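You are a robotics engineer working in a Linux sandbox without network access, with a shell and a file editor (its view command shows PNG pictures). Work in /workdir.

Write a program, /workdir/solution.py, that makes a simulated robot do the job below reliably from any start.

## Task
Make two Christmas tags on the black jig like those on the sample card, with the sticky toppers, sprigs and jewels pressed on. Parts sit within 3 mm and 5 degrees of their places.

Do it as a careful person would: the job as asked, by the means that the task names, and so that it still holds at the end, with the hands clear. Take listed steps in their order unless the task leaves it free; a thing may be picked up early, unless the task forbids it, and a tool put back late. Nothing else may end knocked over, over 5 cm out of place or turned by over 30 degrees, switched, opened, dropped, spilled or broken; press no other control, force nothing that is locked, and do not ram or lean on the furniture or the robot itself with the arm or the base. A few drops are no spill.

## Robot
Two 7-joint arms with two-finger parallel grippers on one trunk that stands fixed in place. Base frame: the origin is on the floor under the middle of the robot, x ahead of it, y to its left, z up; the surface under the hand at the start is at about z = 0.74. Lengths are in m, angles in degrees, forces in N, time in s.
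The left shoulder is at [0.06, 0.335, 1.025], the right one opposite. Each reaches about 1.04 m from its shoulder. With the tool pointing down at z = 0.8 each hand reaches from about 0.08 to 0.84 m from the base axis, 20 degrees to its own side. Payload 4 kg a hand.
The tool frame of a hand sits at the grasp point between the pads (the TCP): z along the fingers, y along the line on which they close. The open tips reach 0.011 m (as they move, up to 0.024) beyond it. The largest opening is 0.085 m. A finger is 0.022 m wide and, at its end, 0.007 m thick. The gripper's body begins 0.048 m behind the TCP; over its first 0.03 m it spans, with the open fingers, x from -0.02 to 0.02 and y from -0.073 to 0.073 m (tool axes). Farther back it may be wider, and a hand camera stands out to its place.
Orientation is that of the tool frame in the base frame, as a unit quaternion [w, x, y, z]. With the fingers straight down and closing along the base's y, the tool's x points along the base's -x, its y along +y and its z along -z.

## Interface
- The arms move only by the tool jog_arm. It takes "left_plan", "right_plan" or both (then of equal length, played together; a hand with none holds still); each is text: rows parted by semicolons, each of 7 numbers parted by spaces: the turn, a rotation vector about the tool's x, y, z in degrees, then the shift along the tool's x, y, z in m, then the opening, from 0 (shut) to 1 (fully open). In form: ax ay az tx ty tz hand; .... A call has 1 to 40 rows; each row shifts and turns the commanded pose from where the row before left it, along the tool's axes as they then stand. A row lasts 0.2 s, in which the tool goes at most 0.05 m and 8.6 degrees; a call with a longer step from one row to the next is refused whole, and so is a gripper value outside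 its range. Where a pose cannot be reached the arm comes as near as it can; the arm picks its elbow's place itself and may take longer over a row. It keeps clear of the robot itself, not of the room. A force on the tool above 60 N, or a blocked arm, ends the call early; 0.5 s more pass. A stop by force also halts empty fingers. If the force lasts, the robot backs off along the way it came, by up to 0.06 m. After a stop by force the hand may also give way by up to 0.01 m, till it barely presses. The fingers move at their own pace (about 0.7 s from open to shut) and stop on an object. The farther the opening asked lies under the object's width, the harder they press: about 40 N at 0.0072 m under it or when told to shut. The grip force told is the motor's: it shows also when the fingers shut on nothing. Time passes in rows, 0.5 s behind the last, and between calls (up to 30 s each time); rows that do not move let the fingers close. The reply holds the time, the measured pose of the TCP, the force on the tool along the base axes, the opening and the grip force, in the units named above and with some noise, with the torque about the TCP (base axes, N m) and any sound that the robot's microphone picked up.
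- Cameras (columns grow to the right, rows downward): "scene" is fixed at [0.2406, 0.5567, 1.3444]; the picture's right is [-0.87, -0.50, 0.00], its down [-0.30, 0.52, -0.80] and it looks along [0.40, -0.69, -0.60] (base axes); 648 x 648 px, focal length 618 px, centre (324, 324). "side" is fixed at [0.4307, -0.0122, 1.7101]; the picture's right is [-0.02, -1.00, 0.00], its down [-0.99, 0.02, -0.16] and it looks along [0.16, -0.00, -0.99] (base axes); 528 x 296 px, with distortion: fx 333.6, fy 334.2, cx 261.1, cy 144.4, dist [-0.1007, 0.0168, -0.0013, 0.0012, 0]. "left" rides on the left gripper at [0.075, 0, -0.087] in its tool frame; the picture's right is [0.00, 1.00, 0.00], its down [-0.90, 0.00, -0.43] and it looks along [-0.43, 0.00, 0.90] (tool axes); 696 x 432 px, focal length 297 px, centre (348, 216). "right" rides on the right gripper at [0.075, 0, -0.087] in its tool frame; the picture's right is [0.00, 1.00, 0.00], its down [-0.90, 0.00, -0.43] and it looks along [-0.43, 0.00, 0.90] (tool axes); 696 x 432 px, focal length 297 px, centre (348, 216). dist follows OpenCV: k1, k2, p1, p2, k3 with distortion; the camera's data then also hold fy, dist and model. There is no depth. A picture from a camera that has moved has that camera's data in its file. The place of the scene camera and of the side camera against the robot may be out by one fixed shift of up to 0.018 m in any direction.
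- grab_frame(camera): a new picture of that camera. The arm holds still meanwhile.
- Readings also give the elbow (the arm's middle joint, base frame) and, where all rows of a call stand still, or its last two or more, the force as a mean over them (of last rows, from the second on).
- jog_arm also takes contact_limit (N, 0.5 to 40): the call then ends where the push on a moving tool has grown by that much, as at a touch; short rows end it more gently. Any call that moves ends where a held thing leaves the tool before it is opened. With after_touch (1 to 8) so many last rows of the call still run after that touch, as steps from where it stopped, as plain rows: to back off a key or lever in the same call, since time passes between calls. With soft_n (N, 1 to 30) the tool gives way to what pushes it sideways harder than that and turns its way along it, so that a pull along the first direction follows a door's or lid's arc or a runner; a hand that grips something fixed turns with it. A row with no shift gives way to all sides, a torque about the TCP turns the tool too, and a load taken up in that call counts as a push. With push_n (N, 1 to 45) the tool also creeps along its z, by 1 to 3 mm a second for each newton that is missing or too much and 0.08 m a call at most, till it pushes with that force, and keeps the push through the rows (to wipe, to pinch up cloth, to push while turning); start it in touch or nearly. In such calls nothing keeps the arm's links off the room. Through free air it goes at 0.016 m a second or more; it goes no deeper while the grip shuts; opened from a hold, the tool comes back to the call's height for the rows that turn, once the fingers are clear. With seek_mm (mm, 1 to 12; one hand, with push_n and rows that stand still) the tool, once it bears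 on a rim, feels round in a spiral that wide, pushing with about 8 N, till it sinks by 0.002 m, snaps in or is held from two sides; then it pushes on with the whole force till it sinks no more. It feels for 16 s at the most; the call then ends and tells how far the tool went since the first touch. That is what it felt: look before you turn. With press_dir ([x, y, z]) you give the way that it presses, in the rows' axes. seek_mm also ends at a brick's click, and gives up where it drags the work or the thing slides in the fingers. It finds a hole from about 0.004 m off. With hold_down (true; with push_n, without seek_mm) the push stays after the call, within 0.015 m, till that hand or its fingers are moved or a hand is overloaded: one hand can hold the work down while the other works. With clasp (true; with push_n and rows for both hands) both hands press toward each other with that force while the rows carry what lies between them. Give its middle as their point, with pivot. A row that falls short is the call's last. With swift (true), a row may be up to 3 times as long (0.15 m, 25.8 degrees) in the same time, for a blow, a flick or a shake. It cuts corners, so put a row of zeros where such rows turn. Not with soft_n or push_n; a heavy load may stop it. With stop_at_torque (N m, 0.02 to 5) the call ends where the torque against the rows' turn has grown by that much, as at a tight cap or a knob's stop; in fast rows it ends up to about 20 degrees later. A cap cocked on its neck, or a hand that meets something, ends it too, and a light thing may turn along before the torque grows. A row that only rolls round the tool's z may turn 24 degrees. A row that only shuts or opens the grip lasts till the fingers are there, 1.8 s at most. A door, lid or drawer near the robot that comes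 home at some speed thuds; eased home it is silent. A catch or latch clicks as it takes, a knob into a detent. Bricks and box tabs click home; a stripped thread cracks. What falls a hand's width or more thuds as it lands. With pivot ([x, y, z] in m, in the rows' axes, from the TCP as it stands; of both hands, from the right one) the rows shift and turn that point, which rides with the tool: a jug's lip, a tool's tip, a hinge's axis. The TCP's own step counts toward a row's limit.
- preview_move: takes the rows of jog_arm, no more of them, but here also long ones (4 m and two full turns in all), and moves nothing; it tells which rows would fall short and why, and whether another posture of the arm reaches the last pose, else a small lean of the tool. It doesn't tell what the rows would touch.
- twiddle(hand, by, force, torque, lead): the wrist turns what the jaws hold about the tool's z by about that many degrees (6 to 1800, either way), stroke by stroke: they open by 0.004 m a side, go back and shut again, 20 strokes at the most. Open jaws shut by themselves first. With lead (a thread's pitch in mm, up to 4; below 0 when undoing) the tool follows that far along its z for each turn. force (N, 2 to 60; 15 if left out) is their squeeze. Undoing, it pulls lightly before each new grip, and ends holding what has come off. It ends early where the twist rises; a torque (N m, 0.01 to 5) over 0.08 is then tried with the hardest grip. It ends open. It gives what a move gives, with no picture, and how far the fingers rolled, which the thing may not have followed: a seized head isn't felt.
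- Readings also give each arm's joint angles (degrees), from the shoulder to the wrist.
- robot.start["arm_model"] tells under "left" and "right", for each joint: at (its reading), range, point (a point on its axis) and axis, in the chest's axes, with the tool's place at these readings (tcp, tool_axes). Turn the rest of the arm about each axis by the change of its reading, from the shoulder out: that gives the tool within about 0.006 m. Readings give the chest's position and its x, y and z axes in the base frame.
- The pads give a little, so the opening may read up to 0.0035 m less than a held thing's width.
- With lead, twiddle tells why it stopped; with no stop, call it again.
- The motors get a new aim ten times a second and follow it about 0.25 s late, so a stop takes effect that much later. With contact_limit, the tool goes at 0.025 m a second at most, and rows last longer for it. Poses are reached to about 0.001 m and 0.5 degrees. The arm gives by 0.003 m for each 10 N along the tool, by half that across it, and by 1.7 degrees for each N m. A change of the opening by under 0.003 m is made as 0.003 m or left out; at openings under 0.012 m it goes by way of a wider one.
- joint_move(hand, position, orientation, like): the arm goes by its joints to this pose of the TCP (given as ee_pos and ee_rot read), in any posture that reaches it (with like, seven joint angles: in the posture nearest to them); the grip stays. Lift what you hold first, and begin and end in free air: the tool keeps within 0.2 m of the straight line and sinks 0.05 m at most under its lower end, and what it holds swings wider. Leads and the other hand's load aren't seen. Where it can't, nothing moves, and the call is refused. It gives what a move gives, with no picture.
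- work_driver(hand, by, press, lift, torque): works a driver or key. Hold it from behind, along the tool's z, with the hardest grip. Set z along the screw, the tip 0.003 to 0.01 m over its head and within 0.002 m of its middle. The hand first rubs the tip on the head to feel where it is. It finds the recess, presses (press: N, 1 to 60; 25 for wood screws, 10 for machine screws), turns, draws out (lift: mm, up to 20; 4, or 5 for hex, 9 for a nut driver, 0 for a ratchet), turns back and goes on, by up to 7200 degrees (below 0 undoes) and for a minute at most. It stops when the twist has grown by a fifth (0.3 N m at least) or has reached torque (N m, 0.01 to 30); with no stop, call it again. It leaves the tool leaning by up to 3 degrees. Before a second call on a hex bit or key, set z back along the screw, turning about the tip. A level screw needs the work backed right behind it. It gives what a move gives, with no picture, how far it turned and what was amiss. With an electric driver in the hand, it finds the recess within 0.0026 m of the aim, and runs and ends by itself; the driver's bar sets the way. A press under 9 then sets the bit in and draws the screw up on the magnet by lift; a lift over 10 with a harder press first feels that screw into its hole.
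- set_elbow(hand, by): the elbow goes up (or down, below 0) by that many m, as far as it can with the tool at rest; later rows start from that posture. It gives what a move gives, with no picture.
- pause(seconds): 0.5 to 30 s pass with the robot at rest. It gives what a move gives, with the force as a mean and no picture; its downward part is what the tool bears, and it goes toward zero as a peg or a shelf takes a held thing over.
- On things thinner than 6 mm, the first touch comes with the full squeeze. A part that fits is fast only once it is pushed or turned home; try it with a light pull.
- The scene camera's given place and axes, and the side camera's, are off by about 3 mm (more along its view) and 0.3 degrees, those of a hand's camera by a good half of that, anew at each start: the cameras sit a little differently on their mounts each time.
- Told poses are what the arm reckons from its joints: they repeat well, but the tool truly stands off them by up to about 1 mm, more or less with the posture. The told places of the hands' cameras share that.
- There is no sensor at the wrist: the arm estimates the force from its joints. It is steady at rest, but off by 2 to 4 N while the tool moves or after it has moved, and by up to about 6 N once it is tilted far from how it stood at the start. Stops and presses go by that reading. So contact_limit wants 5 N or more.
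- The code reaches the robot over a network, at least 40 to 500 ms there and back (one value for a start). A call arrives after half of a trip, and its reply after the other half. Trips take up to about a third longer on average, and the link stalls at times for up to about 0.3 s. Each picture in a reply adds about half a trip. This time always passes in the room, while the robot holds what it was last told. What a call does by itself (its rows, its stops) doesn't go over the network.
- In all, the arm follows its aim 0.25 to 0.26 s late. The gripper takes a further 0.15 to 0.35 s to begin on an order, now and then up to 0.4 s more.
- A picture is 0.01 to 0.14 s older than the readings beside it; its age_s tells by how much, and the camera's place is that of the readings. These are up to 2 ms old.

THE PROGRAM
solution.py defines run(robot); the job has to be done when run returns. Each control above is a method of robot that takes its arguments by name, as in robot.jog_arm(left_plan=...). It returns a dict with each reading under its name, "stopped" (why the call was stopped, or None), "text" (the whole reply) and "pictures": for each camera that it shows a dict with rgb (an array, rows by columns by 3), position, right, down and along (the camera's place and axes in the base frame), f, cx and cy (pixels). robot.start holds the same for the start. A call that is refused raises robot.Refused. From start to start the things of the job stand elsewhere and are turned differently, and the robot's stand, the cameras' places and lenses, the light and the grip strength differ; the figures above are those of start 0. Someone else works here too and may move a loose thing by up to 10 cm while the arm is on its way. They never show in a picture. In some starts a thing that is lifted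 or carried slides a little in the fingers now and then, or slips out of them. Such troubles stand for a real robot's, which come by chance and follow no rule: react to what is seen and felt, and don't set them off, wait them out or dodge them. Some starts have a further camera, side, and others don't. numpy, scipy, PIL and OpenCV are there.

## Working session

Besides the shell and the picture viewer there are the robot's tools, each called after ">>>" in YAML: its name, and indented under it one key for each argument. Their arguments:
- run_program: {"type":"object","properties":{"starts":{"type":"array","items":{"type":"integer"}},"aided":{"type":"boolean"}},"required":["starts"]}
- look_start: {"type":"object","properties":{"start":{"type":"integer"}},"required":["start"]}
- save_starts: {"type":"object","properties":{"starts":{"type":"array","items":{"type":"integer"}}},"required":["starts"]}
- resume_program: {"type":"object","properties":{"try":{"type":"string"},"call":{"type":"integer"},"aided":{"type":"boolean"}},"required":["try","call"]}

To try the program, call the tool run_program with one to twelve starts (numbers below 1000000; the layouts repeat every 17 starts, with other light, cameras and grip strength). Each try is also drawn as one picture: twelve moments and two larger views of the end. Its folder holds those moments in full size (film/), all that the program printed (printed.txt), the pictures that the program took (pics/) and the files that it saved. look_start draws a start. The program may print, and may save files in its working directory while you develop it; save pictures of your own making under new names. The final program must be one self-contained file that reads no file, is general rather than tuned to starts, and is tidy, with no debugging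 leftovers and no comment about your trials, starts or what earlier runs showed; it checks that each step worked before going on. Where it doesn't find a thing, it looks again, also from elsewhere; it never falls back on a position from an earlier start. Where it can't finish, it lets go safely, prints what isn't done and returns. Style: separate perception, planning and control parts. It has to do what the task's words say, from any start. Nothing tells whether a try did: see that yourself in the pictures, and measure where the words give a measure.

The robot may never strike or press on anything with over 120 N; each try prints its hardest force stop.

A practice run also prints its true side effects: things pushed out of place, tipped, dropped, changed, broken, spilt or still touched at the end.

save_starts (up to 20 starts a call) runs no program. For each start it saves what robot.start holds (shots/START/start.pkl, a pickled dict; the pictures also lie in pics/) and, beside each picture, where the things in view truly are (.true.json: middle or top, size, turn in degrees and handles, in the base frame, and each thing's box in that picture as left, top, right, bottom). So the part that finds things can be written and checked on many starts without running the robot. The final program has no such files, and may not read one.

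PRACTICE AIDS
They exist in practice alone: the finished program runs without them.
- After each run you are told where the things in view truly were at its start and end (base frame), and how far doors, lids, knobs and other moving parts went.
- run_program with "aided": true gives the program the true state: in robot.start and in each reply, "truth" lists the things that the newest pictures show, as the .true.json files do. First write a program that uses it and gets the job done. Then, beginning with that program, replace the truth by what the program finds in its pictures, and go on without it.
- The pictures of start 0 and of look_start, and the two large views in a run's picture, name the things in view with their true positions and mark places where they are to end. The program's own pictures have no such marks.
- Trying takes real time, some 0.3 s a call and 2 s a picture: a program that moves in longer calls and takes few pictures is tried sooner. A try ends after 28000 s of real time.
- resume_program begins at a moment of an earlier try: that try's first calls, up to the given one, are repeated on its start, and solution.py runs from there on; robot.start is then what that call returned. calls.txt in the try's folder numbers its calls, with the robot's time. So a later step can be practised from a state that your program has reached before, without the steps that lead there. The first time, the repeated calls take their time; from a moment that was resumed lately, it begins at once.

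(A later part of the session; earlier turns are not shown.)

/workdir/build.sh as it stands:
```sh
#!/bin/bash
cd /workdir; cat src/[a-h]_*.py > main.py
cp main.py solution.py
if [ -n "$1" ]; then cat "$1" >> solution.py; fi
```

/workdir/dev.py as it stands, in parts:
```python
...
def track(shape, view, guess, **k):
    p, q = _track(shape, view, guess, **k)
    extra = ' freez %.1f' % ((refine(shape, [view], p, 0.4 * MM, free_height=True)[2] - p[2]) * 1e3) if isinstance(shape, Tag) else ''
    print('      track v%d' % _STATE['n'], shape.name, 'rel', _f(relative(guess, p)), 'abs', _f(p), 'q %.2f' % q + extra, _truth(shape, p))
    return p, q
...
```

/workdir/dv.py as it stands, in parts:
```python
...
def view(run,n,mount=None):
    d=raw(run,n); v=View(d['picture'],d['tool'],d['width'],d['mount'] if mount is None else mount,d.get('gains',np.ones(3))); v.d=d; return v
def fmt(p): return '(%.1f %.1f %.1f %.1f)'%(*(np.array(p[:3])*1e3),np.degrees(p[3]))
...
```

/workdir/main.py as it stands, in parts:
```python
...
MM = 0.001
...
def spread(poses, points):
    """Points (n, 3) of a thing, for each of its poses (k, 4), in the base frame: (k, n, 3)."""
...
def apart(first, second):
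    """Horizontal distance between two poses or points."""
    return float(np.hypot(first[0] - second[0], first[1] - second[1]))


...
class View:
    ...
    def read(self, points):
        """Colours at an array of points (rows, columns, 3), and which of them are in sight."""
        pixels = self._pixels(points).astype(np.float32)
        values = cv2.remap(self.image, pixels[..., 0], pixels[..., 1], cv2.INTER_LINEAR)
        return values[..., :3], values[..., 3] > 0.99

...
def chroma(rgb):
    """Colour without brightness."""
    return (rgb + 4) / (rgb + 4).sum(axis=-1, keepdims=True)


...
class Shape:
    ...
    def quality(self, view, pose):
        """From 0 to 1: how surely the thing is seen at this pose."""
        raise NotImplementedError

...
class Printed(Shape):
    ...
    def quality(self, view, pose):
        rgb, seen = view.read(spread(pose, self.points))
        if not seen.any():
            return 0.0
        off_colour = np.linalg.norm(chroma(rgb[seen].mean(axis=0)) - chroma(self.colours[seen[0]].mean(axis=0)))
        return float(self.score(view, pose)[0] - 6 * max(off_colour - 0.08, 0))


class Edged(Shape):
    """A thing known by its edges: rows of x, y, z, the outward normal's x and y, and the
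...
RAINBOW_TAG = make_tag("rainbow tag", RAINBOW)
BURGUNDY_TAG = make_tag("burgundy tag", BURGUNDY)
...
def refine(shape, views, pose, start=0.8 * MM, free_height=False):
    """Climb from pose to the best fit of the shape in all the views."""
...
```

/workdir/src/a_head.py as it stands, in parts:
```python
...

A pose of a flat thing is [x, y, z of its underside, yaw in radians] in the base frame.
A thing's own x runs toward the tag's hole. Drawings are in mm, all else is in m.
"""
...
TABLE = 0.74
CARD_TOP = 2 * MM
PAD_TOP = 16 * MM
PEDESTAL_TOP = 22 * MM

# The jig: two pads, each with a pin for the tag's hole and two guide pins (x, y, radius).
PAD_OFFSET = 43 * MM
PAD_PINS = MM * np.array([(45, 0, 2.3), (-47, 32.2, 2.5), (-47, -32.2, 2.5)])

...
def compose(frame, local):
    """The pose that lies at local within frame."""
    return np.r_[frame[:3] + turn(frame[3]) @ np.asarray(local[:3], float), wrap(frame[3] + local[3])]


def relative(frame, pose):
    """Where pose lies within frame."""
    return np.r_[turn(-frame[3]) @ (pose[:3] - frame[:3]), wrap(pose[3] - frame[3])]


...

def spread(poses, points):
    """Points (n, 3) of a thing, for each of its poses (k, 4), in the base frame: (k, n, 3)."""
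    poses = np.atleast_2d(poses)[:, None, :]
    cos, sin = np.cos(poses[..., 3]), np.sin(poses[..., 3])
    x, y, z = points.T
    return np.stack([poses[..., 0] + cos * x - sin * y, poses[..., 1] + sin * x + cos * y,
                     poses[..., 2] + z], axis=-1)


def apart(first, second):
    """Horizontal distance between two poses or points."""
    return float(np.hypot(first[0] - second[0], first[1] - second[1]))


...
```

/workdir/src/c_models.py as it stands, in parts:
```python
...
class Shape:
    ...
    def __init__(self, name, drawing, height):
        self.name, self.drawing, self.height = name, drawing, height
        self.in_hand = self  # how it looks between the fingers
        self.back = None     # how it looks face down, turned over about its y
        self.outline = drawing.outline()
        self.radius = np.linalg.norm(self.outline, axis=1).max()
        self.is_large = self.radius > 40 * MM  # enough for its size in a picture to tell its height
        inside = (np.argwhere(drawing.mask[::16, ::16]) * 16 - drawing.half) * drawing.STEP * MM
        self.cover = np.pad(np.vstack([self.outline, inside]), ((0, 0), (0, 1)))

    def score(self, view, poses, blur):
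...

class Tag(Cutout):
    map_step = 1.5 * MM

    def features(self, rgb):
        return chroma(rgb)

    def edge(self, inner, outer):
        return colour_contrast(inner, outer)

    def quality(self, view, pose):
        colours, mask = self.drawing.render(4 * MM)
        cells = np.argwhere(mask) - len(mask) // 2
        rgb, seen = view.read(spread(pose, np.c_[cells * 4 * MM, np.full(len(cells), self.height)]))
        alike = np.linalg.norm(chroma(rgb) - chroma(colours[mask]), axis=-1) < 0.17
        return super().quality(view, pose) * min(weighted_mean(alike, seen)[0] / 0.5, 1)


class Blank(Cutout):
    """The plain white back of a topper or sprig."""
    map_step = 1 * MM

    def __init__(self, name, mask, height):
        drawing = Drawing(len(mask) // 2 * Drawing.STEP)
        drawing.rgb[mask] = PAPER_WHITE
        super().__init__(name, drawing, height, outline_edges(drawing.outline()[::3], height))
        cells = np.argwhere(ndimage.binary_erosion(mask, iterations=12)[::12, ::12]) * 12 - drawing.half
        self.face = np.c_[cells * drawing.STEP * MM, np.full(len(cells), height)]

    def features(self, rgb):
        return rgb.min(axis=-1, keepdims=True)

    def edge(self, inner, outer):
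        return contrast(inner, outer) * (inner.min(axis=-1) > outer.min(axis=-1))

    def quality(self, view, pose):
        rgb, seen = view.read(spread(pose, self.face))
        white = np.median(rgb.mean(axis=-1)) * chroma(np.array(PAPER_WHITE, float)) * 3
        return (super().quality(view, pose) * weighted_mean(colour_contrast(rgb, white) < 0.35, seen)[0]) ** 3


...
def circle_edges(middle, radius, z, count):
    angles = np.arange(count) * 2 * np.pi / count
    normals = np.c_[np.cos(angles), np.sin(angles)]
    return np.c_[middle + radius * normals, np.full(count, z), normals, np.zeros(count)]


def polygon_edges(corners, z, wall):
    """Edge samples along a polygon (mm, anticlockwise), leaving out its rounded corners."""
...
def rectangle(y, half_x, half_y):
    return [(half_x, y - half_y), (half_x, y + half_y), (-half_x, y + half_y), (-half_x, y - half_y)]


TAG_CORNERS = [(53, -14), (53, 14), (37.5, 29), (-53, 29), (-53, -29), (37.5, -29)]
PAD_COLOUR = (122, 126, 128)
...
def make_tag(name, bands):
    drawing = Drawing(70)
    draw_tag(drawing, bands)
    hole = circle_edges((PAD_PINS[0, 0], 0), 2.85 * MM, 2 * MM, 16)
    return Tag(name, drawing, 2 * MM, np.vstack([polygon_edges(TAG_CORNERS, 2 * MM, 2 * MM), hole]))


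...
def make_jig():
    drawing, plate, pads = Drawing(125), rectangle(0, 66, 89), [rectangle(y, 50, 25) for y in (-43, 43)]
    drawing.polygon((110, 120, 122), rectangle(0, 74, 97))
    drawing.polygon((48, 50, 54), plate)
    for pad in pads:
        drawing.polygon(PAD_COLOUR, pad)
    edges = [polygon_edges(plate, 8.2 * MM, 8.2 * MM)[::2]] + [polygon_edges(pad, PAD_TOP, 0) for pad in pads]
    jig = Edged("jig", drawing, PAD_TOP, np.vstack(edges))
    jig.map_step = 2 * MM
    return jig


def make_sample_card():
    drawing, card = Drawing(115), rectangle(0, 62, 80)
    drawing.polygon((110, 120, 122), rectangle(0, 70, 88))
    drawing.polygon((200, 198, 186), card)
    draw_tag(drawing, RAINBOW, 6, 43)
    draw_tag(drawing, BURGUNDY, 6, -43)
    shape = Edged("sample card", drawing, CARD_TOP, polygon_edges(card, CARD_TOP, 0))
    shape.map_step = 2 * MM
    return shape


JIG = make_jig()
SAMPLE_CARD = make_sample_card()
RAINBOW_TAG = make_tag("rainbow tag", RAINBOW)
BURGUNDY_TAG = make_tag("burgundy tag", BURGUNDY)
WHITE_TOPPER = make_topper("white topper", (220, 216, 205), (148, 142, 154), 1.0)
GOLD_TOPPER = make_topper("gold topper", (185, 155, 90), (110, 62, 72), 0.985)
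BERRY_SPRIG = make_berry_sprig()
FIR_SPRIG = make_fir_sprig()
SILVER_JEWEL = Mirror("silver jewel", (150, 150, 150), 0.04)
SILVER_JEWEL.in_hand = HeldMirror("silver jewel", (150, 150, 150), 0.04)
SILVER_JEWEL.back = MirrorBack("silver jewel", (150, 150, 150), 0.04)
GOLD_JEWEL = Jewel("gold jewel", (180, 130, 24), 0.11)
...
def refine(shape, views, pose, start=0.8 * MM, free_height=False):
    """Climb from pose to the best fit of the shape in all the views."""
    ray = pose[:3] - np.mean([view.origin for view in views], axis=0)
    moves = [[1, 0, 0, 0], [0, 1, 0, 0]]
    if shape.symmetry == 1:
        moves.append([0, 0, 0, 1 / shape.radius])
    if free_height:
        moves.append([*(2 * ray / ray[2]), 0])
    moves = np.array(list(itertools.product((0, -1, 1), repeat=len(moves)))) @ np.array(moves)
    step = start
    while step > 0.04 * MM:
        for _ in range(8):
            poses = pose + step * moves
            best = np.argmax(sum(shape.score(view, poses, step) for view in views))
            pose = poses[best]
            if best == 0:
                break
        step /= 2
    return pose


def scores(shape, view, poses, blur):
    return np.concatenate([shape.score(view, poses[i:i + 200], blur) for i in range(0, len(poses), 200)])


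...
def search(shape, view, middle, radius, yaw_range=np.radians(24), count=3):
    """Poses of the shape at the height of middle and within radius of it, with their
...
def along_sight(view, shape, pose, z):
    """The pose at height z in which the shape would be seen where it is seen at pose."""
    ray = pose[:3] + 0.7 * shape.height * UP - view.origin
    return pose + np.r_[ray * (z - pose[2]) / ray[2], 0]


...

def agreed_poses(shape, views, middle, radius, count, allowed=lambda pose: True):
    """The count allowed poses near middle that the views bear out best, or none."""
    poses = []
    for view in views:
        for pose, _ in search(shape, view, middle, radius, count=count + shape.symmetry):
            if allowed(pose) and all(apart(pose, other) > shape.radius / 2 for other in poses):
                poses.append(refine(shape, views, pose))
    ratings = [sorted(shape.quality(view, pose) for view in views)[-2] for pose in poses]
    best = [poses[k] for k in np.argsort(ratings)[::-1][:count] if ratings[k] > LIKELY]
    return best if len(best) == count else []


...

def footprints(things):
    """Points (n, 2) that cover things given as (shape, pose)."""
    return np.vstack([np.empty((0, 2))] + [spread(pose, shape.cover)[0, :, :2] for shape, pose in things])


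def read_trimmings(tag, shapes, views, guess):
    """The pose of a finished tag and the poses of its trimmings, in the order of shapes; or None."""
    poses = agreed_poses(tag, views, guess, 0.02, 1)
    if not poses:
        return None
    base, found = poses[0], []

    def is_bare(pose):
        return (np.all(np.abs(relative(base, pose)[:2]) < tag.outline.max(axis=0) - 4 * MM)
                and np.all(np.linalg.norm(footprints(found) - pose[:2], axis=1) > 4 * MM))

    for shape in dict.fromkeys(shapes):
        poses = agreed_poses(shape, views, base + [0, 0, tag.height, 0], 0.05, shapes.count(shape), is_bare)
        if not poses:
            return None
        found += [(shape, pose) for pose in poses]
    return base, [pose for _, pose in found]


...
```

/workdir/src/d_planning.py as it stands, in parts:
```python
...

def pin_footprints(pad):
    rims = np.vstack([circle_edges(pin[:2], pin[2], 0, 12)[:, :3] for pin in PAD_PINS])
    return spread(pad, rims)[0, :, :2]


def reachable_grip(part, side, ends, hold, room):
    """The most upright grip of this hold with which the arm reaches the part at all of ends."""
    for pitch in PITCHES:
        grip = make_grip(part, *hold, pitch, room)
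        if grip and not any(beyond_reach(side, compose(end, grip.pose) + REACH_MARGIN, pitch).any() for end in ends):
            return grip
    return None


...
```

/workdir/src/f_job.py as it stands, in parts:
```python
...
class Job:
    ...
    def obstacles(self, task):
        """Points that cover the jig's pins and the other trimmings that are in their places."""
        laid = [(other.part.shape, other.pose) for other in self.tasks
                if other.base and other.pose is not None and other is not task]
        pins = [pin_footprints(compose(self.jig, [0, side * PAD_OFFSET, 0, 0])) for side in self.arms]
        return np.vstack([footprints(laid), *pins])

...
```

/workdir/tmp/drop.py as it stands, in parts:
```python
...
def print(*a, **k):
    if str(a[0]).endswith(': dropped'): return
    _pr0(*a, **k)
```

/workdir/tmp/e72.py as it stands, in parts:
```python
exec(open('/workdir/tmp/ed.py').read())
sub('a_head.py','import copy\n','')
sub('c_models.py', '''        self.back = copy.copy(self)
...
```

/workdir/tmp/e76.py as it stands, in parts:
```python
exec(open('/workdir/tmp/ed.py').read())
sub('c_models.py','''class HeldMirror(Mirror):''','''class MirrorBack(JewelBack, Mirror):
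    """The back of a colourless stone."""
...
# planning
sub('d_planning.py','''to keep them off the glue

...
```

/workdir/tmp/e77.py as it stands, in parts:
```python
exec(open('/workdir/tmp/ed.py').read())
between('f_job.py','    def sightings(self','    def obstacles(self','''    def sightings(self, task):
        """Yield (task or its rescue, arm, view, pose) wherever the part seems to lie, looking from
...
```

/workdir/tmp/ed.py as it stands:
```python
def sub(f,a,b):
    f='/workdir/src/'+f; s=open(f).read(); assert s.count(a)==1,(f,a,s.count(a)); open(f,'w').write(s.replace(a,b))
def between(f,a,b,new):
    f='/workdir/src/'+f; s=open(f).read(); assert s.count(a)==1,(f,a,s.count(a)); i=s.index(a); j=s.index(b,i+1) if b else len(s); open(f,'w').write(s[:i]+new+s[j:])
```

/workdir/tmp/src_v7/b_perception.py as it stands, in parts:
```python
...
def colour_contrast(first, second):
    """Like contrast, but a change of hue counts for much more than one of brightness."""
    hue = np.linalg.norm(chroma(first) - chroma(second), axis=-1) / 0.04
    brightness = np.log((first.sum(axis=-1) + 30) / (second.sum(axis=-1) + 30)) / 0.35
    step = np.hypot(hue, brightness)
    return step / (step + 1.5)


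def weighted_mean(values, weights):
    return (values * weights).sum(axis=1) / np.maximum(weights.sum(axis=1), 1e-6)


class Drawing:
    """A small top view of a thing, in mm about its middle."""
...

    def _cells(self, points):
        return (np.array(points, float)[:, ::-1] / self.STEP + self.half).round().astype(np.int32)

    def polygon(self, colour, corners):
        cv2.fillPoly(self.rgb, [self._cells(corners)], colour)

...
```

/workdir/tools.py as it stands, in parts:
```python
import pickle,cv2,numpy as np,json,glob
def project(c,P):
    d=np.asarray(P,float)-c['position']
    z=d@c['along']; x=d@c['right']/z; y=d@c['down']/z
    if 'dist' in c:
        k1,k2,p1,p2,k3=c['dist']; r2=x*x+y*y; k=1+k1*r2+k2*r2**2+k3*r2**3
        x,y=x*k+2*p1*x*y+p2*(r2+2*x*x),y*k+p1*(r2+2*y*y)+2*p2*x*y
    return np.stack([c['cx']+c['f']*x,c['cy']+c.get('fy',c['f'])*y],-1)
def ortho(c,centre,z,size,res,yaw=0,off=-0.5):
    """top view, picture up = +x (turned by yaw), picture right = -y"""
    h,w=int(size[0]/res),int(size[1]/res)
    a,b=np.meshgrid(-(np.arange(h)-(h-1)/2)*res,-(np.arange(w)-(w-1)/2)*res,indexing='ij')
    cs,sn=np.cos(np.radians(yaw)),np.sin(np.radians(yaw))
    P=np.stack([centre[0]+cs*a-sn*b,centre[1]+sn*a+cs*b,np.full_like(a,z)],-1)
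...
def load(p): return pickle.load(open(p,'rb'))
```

```bash
cd /workdir && cat tmp/b12.py | head -50; ./py - <<'E'
import pickle
D=pickle.load(open('tmp/drops.pkl','rb'))
for i,d in enumerate(D): print(i,d)
E
```

```text
from dv import *
import random
random.seed(0)
fs=[f for f in glob.glob('runs/0[3456]*/v???_*.pkl') if any(k in f for k in('sightings','approach','place_views'))]
R={}
for f in random.sample(fs,500):
    d=pickle.load(open(f,'rb'))
    if not d.get('truth') or 'gains' not in d: continue
    v=None
    for t in d['truth']:
        for key,sh in (('thick burgundy',BURGUNDY_TAG),('red album',BURGUNDY_TAG),('thick rainbow',RAINBOW_TAG),('gold album',RAINBOW_TAG),('gold album',BURGUNDY_TAG),('blue album',RAINBOW_TAG)):
            if key in t['name'] and t['tilt']<3 and apart(t['centre'],d['tool'][0])<.2:
                v=v or view(None,f); p=np.r_[t['centre'][:2],t['foot_top_z'][0],np.radians(t['yaw']+(0 if 'album' in key else 90))]
                colours, mask = sh.drawing.render(4 * MM); cells = np.argwhere(mask) - len(mask) // 2
                rgb, seen = v.read(spread(p, np.c_[cells * 4 * MM, np.full(len(cells), sh.height)]))
                if seen.mean()<.6: continue
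                e=np.linalg.norm(chroma(rgb)-chroma(colours[mask]),axis=-1)[seen]
                R.setdefault((key,sh.name),[]).append([*[(e<x).mean() for x in(.06,.08,.1,.12,.17)],*chroma(np.median(rgb[seen],0))])
np.set_printoptions(precision=2,suppress=True,linewidth=150)
for k,a in R.items(): print(k,len(a)); print(np.percentile(a,[0,3,50,97,100],axis=0))
print(chroma(np.array(BURGUNDY[0],float)))
0 ('065_start27', 'DROP burgundy tag 7/15 d 32 z 748 tilt 7', array([ 0.624, -0.042,  0.753]), '/workdir/runs/065_start27/v020_sightings.pkl', 65)
1 ('065_start27', 'DROP rainbow tag 1/14 d 61 z 762 tilt 0', array([0.726, 0.276, 0.763]), '/workdir/runs/065_start27/v080_sightings.pkl', 247)
2 ('065_start27', 'DROP gold topper 2/10 d 55 z 750 tilt 21', array([ 0.572, -0.084,  0.763]), '/workdir/runs/065_start27/v093_sightings.pkl', 299)
3 ('065_start27', 'DROP berry sprig 4/13 d 46 z 740 tilt 31', array([0.639, 0.182, 0.751]), '/workdir/runs/065_start27/v188_sightings.pkl', 772)
4 ('065_start27', 'DROP fir sprig 6/12 d 51 z 740 tilt 0', array([0.664, 0.158, 0.742]), '/workdir/runs/065_start27/v233_sightings.pkl', 913)
5 ('065_start27', 'DROP white topper 2/9 d 73 z 754 tilt 0', array([0.59 , 0.225, 0.756]), '/workdir/runs/065_start27/v246_sightings.pkl', 965)
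6 ('065_start27', 'DROP gold jewel 0/10 d 42 z 754 tilt 180', array([ 0.628, -0.089,  0.757]), '/workdir/runs/065_start27/v295_sightings.pkl', 1114)
7 ('065_start27', 'DROP gold jewel 4/16 d 50 z 738 tilt 160', array([ 0.694, -0.009,  0.744]), '/workdir/runs/065_start27/v329_sightings.pkl', 1243)
8 ('065_start27', 'DROP silver jewel 6/11 d 55 z 758 tilt 0', array([0.586, 0.134, 0.761]), '/workdir/runs/065_start27/v439_sightings.pkl', 1604)
9 ('065_start28', 'DROP burgundy tag 4/15 d 74 z 754 tilt 9', array([ 0.629, -0.23 ,  0.76 ]), '/workdir/runs/065_start28/v020_sightings.pkl', 58)
10 ('065_start28', 'DROP rainbow tag 5/13 d 61 z 765 tilt 4', array([0.546, 0.133, 0.769]), '/workdir/runs/065_start28/v065_sightings.pkl', 211)
11 ('065_start28', 'DROP berry sprig 3/8 d 63 z 740 tilt 18', array([0.518, 0.075, 0.748]), '/workdir/runs/065_start28/v080_sightings.pkl', 277)
12 ('065_start28', 'DROP fir sprig 2/9 d 47 z 740 tilt 32', array([0.595, 0.095, 0.751]), '/workdir/runs/065_start28/v122_sightings.pkl', 395)
13 ('065_start28', 'DROP white topper 3/11 d 64 z 754 tilt 0', array([0.453, 0.103, 0.756]), '/workdir/runs/065_start28/v159_sightings.pkl', 495)
14 ('065_start28', 'DROP silver jewel 3/8 d 52 z 748 tilt 0', array([0.493, 0.052, 0.751]), '/workdir/runs/065_start28/v172_sightings.pkl', 557)
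15 ('065_start29', 'DROP burgundy tag 0/15 d 38 z 762 tilt 0', array([ 0.642, -0.265,  0.763]), '/workdir/runs/065_start29/v020_sightings.pkl', 62)
16 ('065_start29', 'DROP rainbow tag 1/13 d 56 z 762 tilt 0', array([0.62 , 0.181, 0.763]), '/workdir/runs/065_start29/v033_sightings.pkl', 111)
17 ('065_start29', 'DROP gold topper 4/10 d 41 z 740 tilt 12', array([ 0.514, -0.129,  0.747]), '/workdir/runs/065_start29/v046_sightings.pkl', 166)
18 ('065_start29', 'DROP berry sprig 2/10 d 53 z 754 tilt 0', array([0.569, 0.089, 0.756]), '/workdir/runs/065_start29/v091_sightings.pkl', 315)
19 ('065_start29', 'DROP fir sprig 1/9 d 56 z 754 tilt 0', array([0.641, 0.096, 0.756]), '/workdir/runs/065_start29/v104_sightings.pkl', 373)
20 ('065_start29', 'DROP white topper 2/9 d 73 z 753 tilt 9', array([0.483, 0.116, 0.761]), '/workdir/runs/065_start29/v117_sightings.pkl', 428)
21 ('065_start29', 'DROP gold jewel 3/10 d 66 z 736 tilt 128', array([ 0.543, -0.146,  0.745]), '/workdir/runs/065_start29/v165_sightings.pkl', 598)
22 ('065_start29', 'DROP gold jewel 4/12 d 32 z 740 tilt 0', array([ 0.608, -0.124,  0.743]), '/workdir/runs/065_start29/v180_sightings.pkl', 648)
23 ('065_start29', 'DROP silver jewel 6/16 d 33 z 740 tilt 180', array([0.519, 0.071, 0.743]), '/workdir/runs/065_start29/v271_sightings.pkl', 889)
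24 ('065_start30', 'DROP burgundy tag 0/12 d 56 z 762 tilt 0', array([ 0.707, -0.311,  0.763]), '/workdir/runs/065_start30/v021_sightings.pkl', 62)
25 ('065_start30', 'DROP rainbow tag 0/12 d 52 z 762 tilt 0', array([0.748, 0.138, 0.763]), '/workdir/runs/065_start30/v035_sightings.pkl', 120)
26 ('065_start30', 'DROP gold topper 1/12 d 56 z 751 tilt 18', array([ 0.573, -0.255,  0.762]), '/workdir/runs/065_start30/v049_sightings.pkl', 182)
27 ('065_start30', 'DROP berry sprig 2/9 d 64 z 754 tilt 0', array([0.705, 0.052, 0.756]), '/workdir/runs/065_start30/v084_sightings.pkl', 276)
28 ('065_start30', 'DROP fir sprig 3/9 d 52 z 740 tilt 0', array([0.75 , 0.027, 0.742]), '/workdir/runs/065_start30/v112_sightings.pkl', 380)
29 ('065_start30', 'DROP white topper 6/11 d 62 z 739 tilt 16', array([0.656, 0.023, 0.748]), '/workdir/runs/065_start30/v157_sightings.pkl', 523)
30 ('065_start30', 'DROP gold jewel 3/9 d 59 z 740 tilt 0', array([ 0.666, -0.184,  0.743]), '/workdir/runs/065_start30/v202_sightings.pkl', 674)
31 ('065_start30', 'DROP gold jewel 4/10 d 37 z 740 tilt 0', array([ 0.666, -0.184,  0.743]), '/workdir/runs/065_start30/v219_sightings.pkl', 738)
32 ('065_start30', 'DROP silver jewel 2/9 d 55 z 745 tilt 16', array([0.661, 0.039, 0.75 ]), '/workdir/runs/065_start30/v352_sightings.pkl', 1153)
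```

View /workdir/start0/pics/000_scene.png

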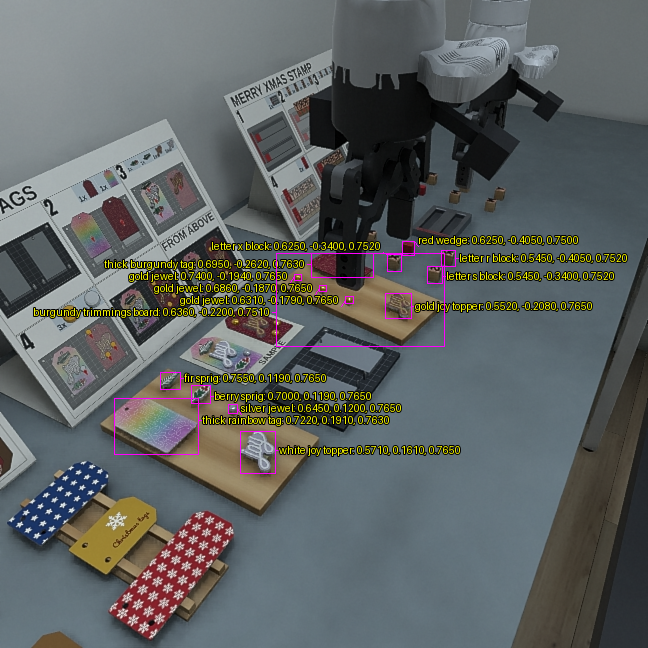

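```bash
cd /workdir && cp -r src tmp/src_v8 && ./build.sh && cat > tmp/b13.py <<'E'
from dv import *
import random
random.seed(0)
fs=[f for f in glob.glob('runs/0[3456]*/v???_*.pkl') if any(k in f for k in('sightings','approach','place_views','sight_in_hand'))]
R={}
for f in random.sample(fs,700):
    d=pickle.load(open(f,'rb'))
    if not d.get('truth') or 'gains' not in d: continue
    v=None
    for t in d['truth']:
        for key,sh in (('thick burgundy',BURGUNDY_TAG),('red album',BURGUNDY_TAG),('thick rainbow',RAINBOW_TAG),('gold album',RAINBOW_TAG),('red album',RAINBOW_TAG)):
            if key in t['name'] and t['tilt']<3 and apart(t['centre'],d['tool'][0])<(.2 if 'album' in key else .09):
                v=v or view(None,f); p=np.r_[t['centre'][:2],t['foot_top_z'][0],np.radians(t['yaw']+(0 if 'album' in key else 90))]
                if 'album' not in key: p=refine(sh,[v],p)
                else: p=refine(sh,[v],p,.002,True)
                pts=sh.edges[:-16,:3]-3.5*MM*sh.normals[:-16]
                cells=(pts[:,:2]/MM/sh.drawing.STEP+sh.drawing.half).round().astype(int)
                col=sh.drawing.rgb[cells[:,0],cells[:,1]].astype(float)
                rgb, seen = v.read(spread(p, pts))
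                if seen.mean()<.3: continue
                e=np.linalg.norm(chroma(rgb)-chroma(col),axis=-1)[seen]
                br=rgb[seen].sum(-1); 
                R.setdefault((key,sh.name),[]).append([*[(e<x).mean() for x in(.08,.1,.12,.14,.17)],(br<1.5*np.median(br)).mean(),Edged.quality(sh,v,p)])
np.set_printoptions(precision=2,suppress=True,linewidth=150)
for k,a in R.items(): print(k,len(a)); print(np.percentile(a,[0,3,50,97,100],axis=0))
E
./py tmp/b13.py
```

```text
('thick rainbow', 'rainbow tag') 302
[[0.83 0.84 0.92 0.94 0.94 0.97 0.73]
 [0.91 0.94 0.94 0.95 0.95 1.   0.88]
 [0.98 1.   1.   1.   1.   1.   0.98]
 [1.   1.   1.   1.   1.   1.   1.  ]
 [1.   1.   1.   1.   1.   1.   1.  ]]
('thick burgundy', 'burgundy tag') 213
[[0.3  0.37 0.47 0.59 0.78 0.68 0.73]
 [0.35 0.46 0.56 0.68 0.84 0.86 0.83]
 [0.49 0.57 0.68 0.79 0.94 0.94 0.94]
 [0.66 0.73 0.8  0.87 0.98 0.98 1.  ]
 [0.68 0.77 0.85 0.93 1.   1.   1.  ]]
('red album', 'burgundy tag') 86
[[0.12 0.19 0.25 0.3  0.38 0.64 0.4 ]
 [0.19 0.25 0.3  0.34 0.42 0.67 0.42]
 [0.35 0.47 0.5  0.53 0.58 0.79 0.62]
 [0.55 0.62 0.66 0.7  0.74 1.   0.88]
 [0.63 0.68 0.7  0.74 0.79 1.   0.92]]
('red album', 'rainbow tag') 86
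[[0.04 0.18 0.21 0.24 0.29 0.64 0.4 ]
 [0.07 0.19 0.23 0.27 0.32 0.67 0.42]
 [0.16 0.31 0.37 0.42 0.48 0.79 0.62]
 [0.24 0.47 0.52 0.6  0.68 1.   0.88]
 [0.32 0.48 0.55 0.63 0.72 1.   0.92]]
('gold album', 'rainbow tag') 90
[[0.   0.   0.04 0.08 0.13 1.   0.47]
 [0.   0.   0.11 0.21 0.28 1.   0.5 ]
 [0.   0.08 0.32 0.41 0.49 1.   0.69]
 [0.11 0.18 0.45 0.59 0.75 1.   0.89]
 [0.11 0.38 0.61 0.72 0.84 1.   0.97]]
```

```bash
cd /workdir && cat > tmp/e80.py <<'E'
exec(open('/workdir/tmp/ed.py').read())
sub('a_head.py','''A pose of a flat thing is [x, y, z of its underside, yaw in radians] in the base frame.
A thing's own x''','''A pose of a flat thing is [x, y, z of its underside, yaw in radians] in the base frame; that of
a fallen one goes on with its tilts about y and x.
A thing's own x''')
between('a_head.py','def spread(poses, points):','def apart(','''def spread(poses, points):
    """Points (n, 3) of a thing, for each of k poses of it, in the base frame: (k, n, 3)."""
    poses = np.atleast_2d(poses)
    angles = np.pad(poses[:, 3:], ((0, 0), (0, 6 - poses.shape[1])))
    return poses[:, None, :3] + points @ Rotation.from_euler("zyx", angles).inv().as_matrix()


''')
sub('a_head.py','''CARD_TOP = 2 * MM
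''','''CARD_TOP = 2 * MM
PLATE_TOP = 8.2 * MM
BOARD_TOP = 14 * MM
''')
sub('a_head.py','''PAD_PINS = MM''','''PIN_TOP = 22 * MM
PAD_PINS = MM''')
sub('b_perception.py','''    def _cells(self, points):''','''    def colours(self, points):
        columns, rows = self._cells(points).T
        return self.rgb[rows, columns].astype(float)

    def _cells(self, points):''')
f='c_models.py'
sub(f,'''        self.cover = np.pad(np.vstack([self.outline, inside]), ((0, 0), (0, 1)))
''','''        self.relief = np.pad(np.vstack([self.outline, inside]), ((0, 0), (0, 1)), constant_values=height)
''')
between(f,'class Tag(Cutout):','class Blank(','''class Tinted(Cutout):
    """A thing known by its outline and by the hues just inside that."""
    map_step = 1.5 * MM

    def features(self, rgb):
        return chroma(rgb)

    def edge(self, inner, outer):
        return colour_contrast(inner, outer)

    def quality(self, view, pose):
        border = self.edges[:, :3] - 3.5 * MM * self.normals
        rgb, seen = view.read(spread(pose, border))
        alike = np.linalg.norm(chroma(rgb) - chroma(self.drawing.colours(border[:, :2] / MM)), axis=-1) < 0.17
        return super().quality(view, pose) * np.interp(weighted_mean(alike, seen)[0], [0.6, 0.85], [0, 1])


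''')
sub(f,'return Tag(name, drawing,','return Tinted(name, drawing,')
sub(f,'''TAG_CORNERS = [''','''def block(x, y, half_x, half_y, top):
    """Points that cover the top (m) of a block whose place and size are in mm."""
    ticks = [MM * np.linspace(middle - half, middle + half, half + 1) for middle, half in ((x, half_x), (y, half_y))]
    return np.array(list(itertools.product(*ticks, [top])))


TAG_CORNERS = [''')
sub(f,'''    edges = [polygon_edges(plate, 8.2 * MM, 8.2 * MM)[::2]]''','''    edges = [polygon_edges(plate, PLATE_TOP, PLATE_TOP)[::2]]''')
sub(f,'''    jig.map_step = 2 * MM
''','''    jig.map_step = 2 * MM
    pins = [circle_edges((x, y + side * PAD_OFFSET), radius, PIN_TOP, 12)[:, :3]
            for x, y, radius in PAD_PINS for side in (-1, 1)]
    jig.relief = np.vstack([block(0, 0, 66, 89, PLATE_TOP), *(block(0, y, 50, 25, PAD_TOP) for y in (-43, 43)), *pins])
''')
sub(f,'''    shape.map_step = 2 * MM
    return shape

''','''    shape.map_step = 2 * MM
    shape.relief = block(0, 0, 62, 80, CARD_TOP)
    return shape


def make_board(pedestals):
    """A wooden board with pedestals, each as its middle and half sizes."""
    drawing, corners = Drawing(155), rectangle(0, 130, 65)
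    drawing.polygon((170, 135, 90), corners)
    board = Tinted("board", drawing, BOARD_TOP, polygon_edges(corners, BOARD_TOP, BOARD_TOP)[::2])
    board.map_step = 3 * MM
    board.relief = np.vstack([block(0, 0, 130, 65, BOARD_TOP), *(block(*row, PEDESTAL_TOP) for row in pedestals)])
    return board

''')
sub(f,'''RAINBOW_TAG = make_tag(''','''BOARDS = {1: make_board([(65, 33, 40, 16), (-85, 0, 12, 12), (-10, -40, 4, 4), (45, -40, 4, 11), (100, -40, 4, 11)]),
          -1: make_board([(65, -33, 40, 16), (-85, 0, 12, 12), (-10, 40, 4, 4), (45, 40, 4, 4), (100, 40, 4, 4)])}
RAINBOW_TAG = make_tag(''')
between(f,'''    moves = [[1, 0, 0, 0], [0, 1, 0, 0]]''','''    step = start''','''    axes = np.eye(len(pose))
    moves = [axes[0], axes[1]]
    if shape.symmetry == 1:
        moves += [axes[3] / shape.radius, *(2 * axes[4:] / shape.radius)]
    if free_height:
        moves.append(2 * ray / ray[2] @ axes[:3])
    mixes = [mix for mix in itertools.product((0, -1, 1), repeat=len(moves)) if np.count_nonzero(mix) <= 3]
    moves = np.array(mixes) @ np.array(moves)
''')
sub(f,'''def agreed_poses(''','''def locate(shape, views, middle, allowed):
    """The allowed pose near middle, at any height and tilt, that the views bear out best; or None."""
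    poses = np.array([along_sight(view, shape, pose, z) for view in views
                      for pose, _ in search(shape, view, middle, 0.025, np.pi) if allowed(shape, view, pose)
                      for z in TABLE + MM * np.arange(0, 30, 2)])
    if not len(poses):
        return None
    pose = poses[np.argmax(sum(scores(shape, view, poses, 1 * MM) for view in views))]
    return refine(shape, views, np.r_[pose, 0, 0], 1.2 * MM, free_height=True)


def agreed_poses(''')
between(f,'def footprints(things):','def read_trimmings(','''def terrain(things):
    """Points (n, 3) that cover the tops of things given as (shape, pose)."""
    return np.vstack([np.empty((0, 3))] + [spread(pose, shape.relief)[0] for shape, pose in things])


def footprints(things, over=TABLE):
    """Points (n, 2) that cover what of things stands higher than over."""
    points = terrain(things)
    return points[points[:, 2] > over, :2]


''')
between('d_planning.py','def pin_footprints(pad):','def reachable_grip(','')
sub('f_job.py','''        pins = [pin_footprints(compose(self.jig, [0, side * PAD_OFFSET, 0, 0])) for side in self.arms]
        return np.vstack([footprints(laid), *pins])''','''        return footprints([(JIG, self.jig), *laid], TABLE + PAD_TOP + 1 * MM)''')
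E
./py tmp/e80.py && sed -i 's/isinstance(shape, Tag)/isinstance(shape, Tinted)/' dev.py && ./build.sh && cat > tmp/b14.py <<'E'
from dv import *
import random,time
random.seed(0)
fs=[f for f in glob.glob('runs/0[56]*/v???_find_fixture.pkl')]
fs=random.sample(fs,min(40,len(fs)))+random.sample(glob.glob('runs/0[56]*/v???_sightings.pkl'),40)
for f in fs:
    d=pickle.load(open(f,'rb'))
    if not d.get('truth') or 'gains' not in d: continue
    v=view(None,f); out=[]
    for t in d['truth']:
        if 'board' in t['name'] and 'trimm' in t['name']:
            side=1 if 'rainbow' in t['name'] else -1
            p=np.r_[t['centre'][:2],TABLE,np.radians(t['yaw']+90)]
            seen=v.read(spread(p,BOARDS[1].edges[:,:3]))[1].mean()
            if seen<.8: continue
            t0=time.time(); r=search(BOARDS[side],v,p*[1,1,1,0]+[.03,.03,0,0],.12,np.radians(32))
            print(f[5:28],side,'seen %.2f'%seen,r and fmt(relative(p,r[0][0])),['%.2f'%q for _,q in r],'%.1fs'%(time.time()-t0))
E
./py tmp/b14.py | head -60
```

```text
054_start19/v001_find_f 1 seen 0.87 (-2.4 4.9 0.0 -0.2) ['0.90', '0.26'] 1.4s
054_start17/v001_find_f 1 seen 0.83 (2.9 1.1 0.0 0.1) ['0.79'] 1.3s
054_start21/v001_find_f 1 seen 0.90 (1.5 -1.0 0.0 0.6) ['0.97'] 1.2s
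065_start27/v001_find_f -1 seen 0.82 (2.2 -0.0 0.0 0.4) ['0.98'] 1.2s
065_start28/v001_find_f -1 seen 0.83 (2.6 -1.6 0.0 -0.9) ['0.77'] 1.2s
054_start20/v001_find_f -1 seen 0.80 (-0.6 -3.9 0.0 0.1) ['0.98'] 1.3s
054_start18/v001_find_f -1 seen 0.84 (0.9 -2.8 0.0 0.1) ['0.94'] 1.3s
054_start23/v002_find_f 1 seen 0.86 (1.5 2.8 0.0 0.5) ['0.85'] 1.2s
054_start23/v002_find_f -1 seen 0.87 (1.5 0.1 0.0 -0.1) ['0.80'] 1.3s
054_start20/v002_find_f -1 seen 0.80 (0.1 -0.1 0.0 -0.4) ['0.76'] 1.3s
065_start29/v001_find_f 1 seen 0.92 (0.6 2.7 0.0 0.0) ['0.71'] 1.3s
065_start29/v001_find_f -1 seen 0.86 (-0.4 0.9 0.0 -1.0) ['0.79'] 1.3s
065_start27/v002_find_f 1 seen 0.91 (2.5 2.5 0.0 -0.1) ['0.82'] 1.3s
065_start27/v002_find_f -1 seen 0.82 (1.7 -3.8 0.0 -1.4) ['0.68'] 1.3s
054_start26/v001_find_f -1 seen 0.89 (1.8 -0.5 0.0 -0.7) ['0.81'] 1.3s
065_start30/v001_find_f 1 seen 0.82 (1.1 0.6 0.0 0.5) ['0.96'] 1.3s
065_start27/v059_sighti -1 seen 0.93 (0.2 0.4 0.0 0.4) ['0.88'] 1.3s
065_start29/v313_sighti 1 seen 0.87 (-0.2 -0.6 0.0 -0.6) ['0.90'] 1.3s
054_start22/v019_sighti 1 seen 1.00 (0.6 -0.1 0.0 0.4) ['0.87'] 1.2s
065_start30/v192_sighti 1 seen 0.88 (-0.6 -1.5 0.0 0.6) ['1.00'] 1.3s
065_start30/v014_sighti -1 seen 0.96 (1.3 -0.8 0.0 -0.2) ['0.85'] 1.3s
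065_start28/v232_sighti 1 seen 0.89 (0.5 1.0 0.0 0.3) ['0.98'] 1.3s
065_start30/v164_sighti 1 seen 0.88 (-0.6 -1.3 0.0 0.6) ['1.00'] 1.3s
054_start26/v025_sighti -1 seen 0.94 (1.5 0.4 0.0 -0.3) ['1.00'] 1.3s
054_start23/v062_sighti -1 seen 0.97 (0.4 0.1 0.0 0.1) ['1.00'] 1.3s
065_start29/v167_sighti -1 seen 0.94 (0.4 0.1 0.0 0.2) ['1.00'] 1.3s
054_start17/v157_sighti 1 seen 1.00 (-0.1 0.2 0.0 -0.2) ['1.00'] 1.3s
054_start20/v049_sighti -1 seen 1.00 (-0.8 0.8 0.0 0.3) ['1.00'] 1.2s
065_start27/v320_sighti -1 seen 0.93 (0.5 0.5 0.0 -0.6) ['0.91'] 1.3s
065_start27/v239_sighti 1 seen 1.00 (-0.2 -2.0 0.0 0.2) ['0.99'] 1.3s
065_start29/v091_sighti 1 seen 0.86 (0.3 0.0 0.0 -0.5) ['0.86'] 1.2s
054_start17/v166_sighti -1 seen 0.94 (0.6 0.8 0.0 -0.5) ['1.00'] 1.3s
065_start30/v060_sighti 1 seen 1.00 (0.7 -1.4 0.0 0.4) ['1.00', '0.53'] 1.3s
065_start30/v084_sighti 1 seen 0.85 (0.0 -0.5 0.0 0.6) ['0.86'] 1.4s
065_start27/v391_sighti -1 seen 0.80 (1.3 -0.6 0.0 0.2) ['0.85'] 1.4s
054_start23/v019_sighti 1 seen 0.99 (0.1 0.1 0.0 0.4) ['0.90'] 1.3s
065_start28/v109_sighti 1 seen 1.00 (0.7 0.8 0.0 0.1) ['1.00', '0.49'] 1.4s
```

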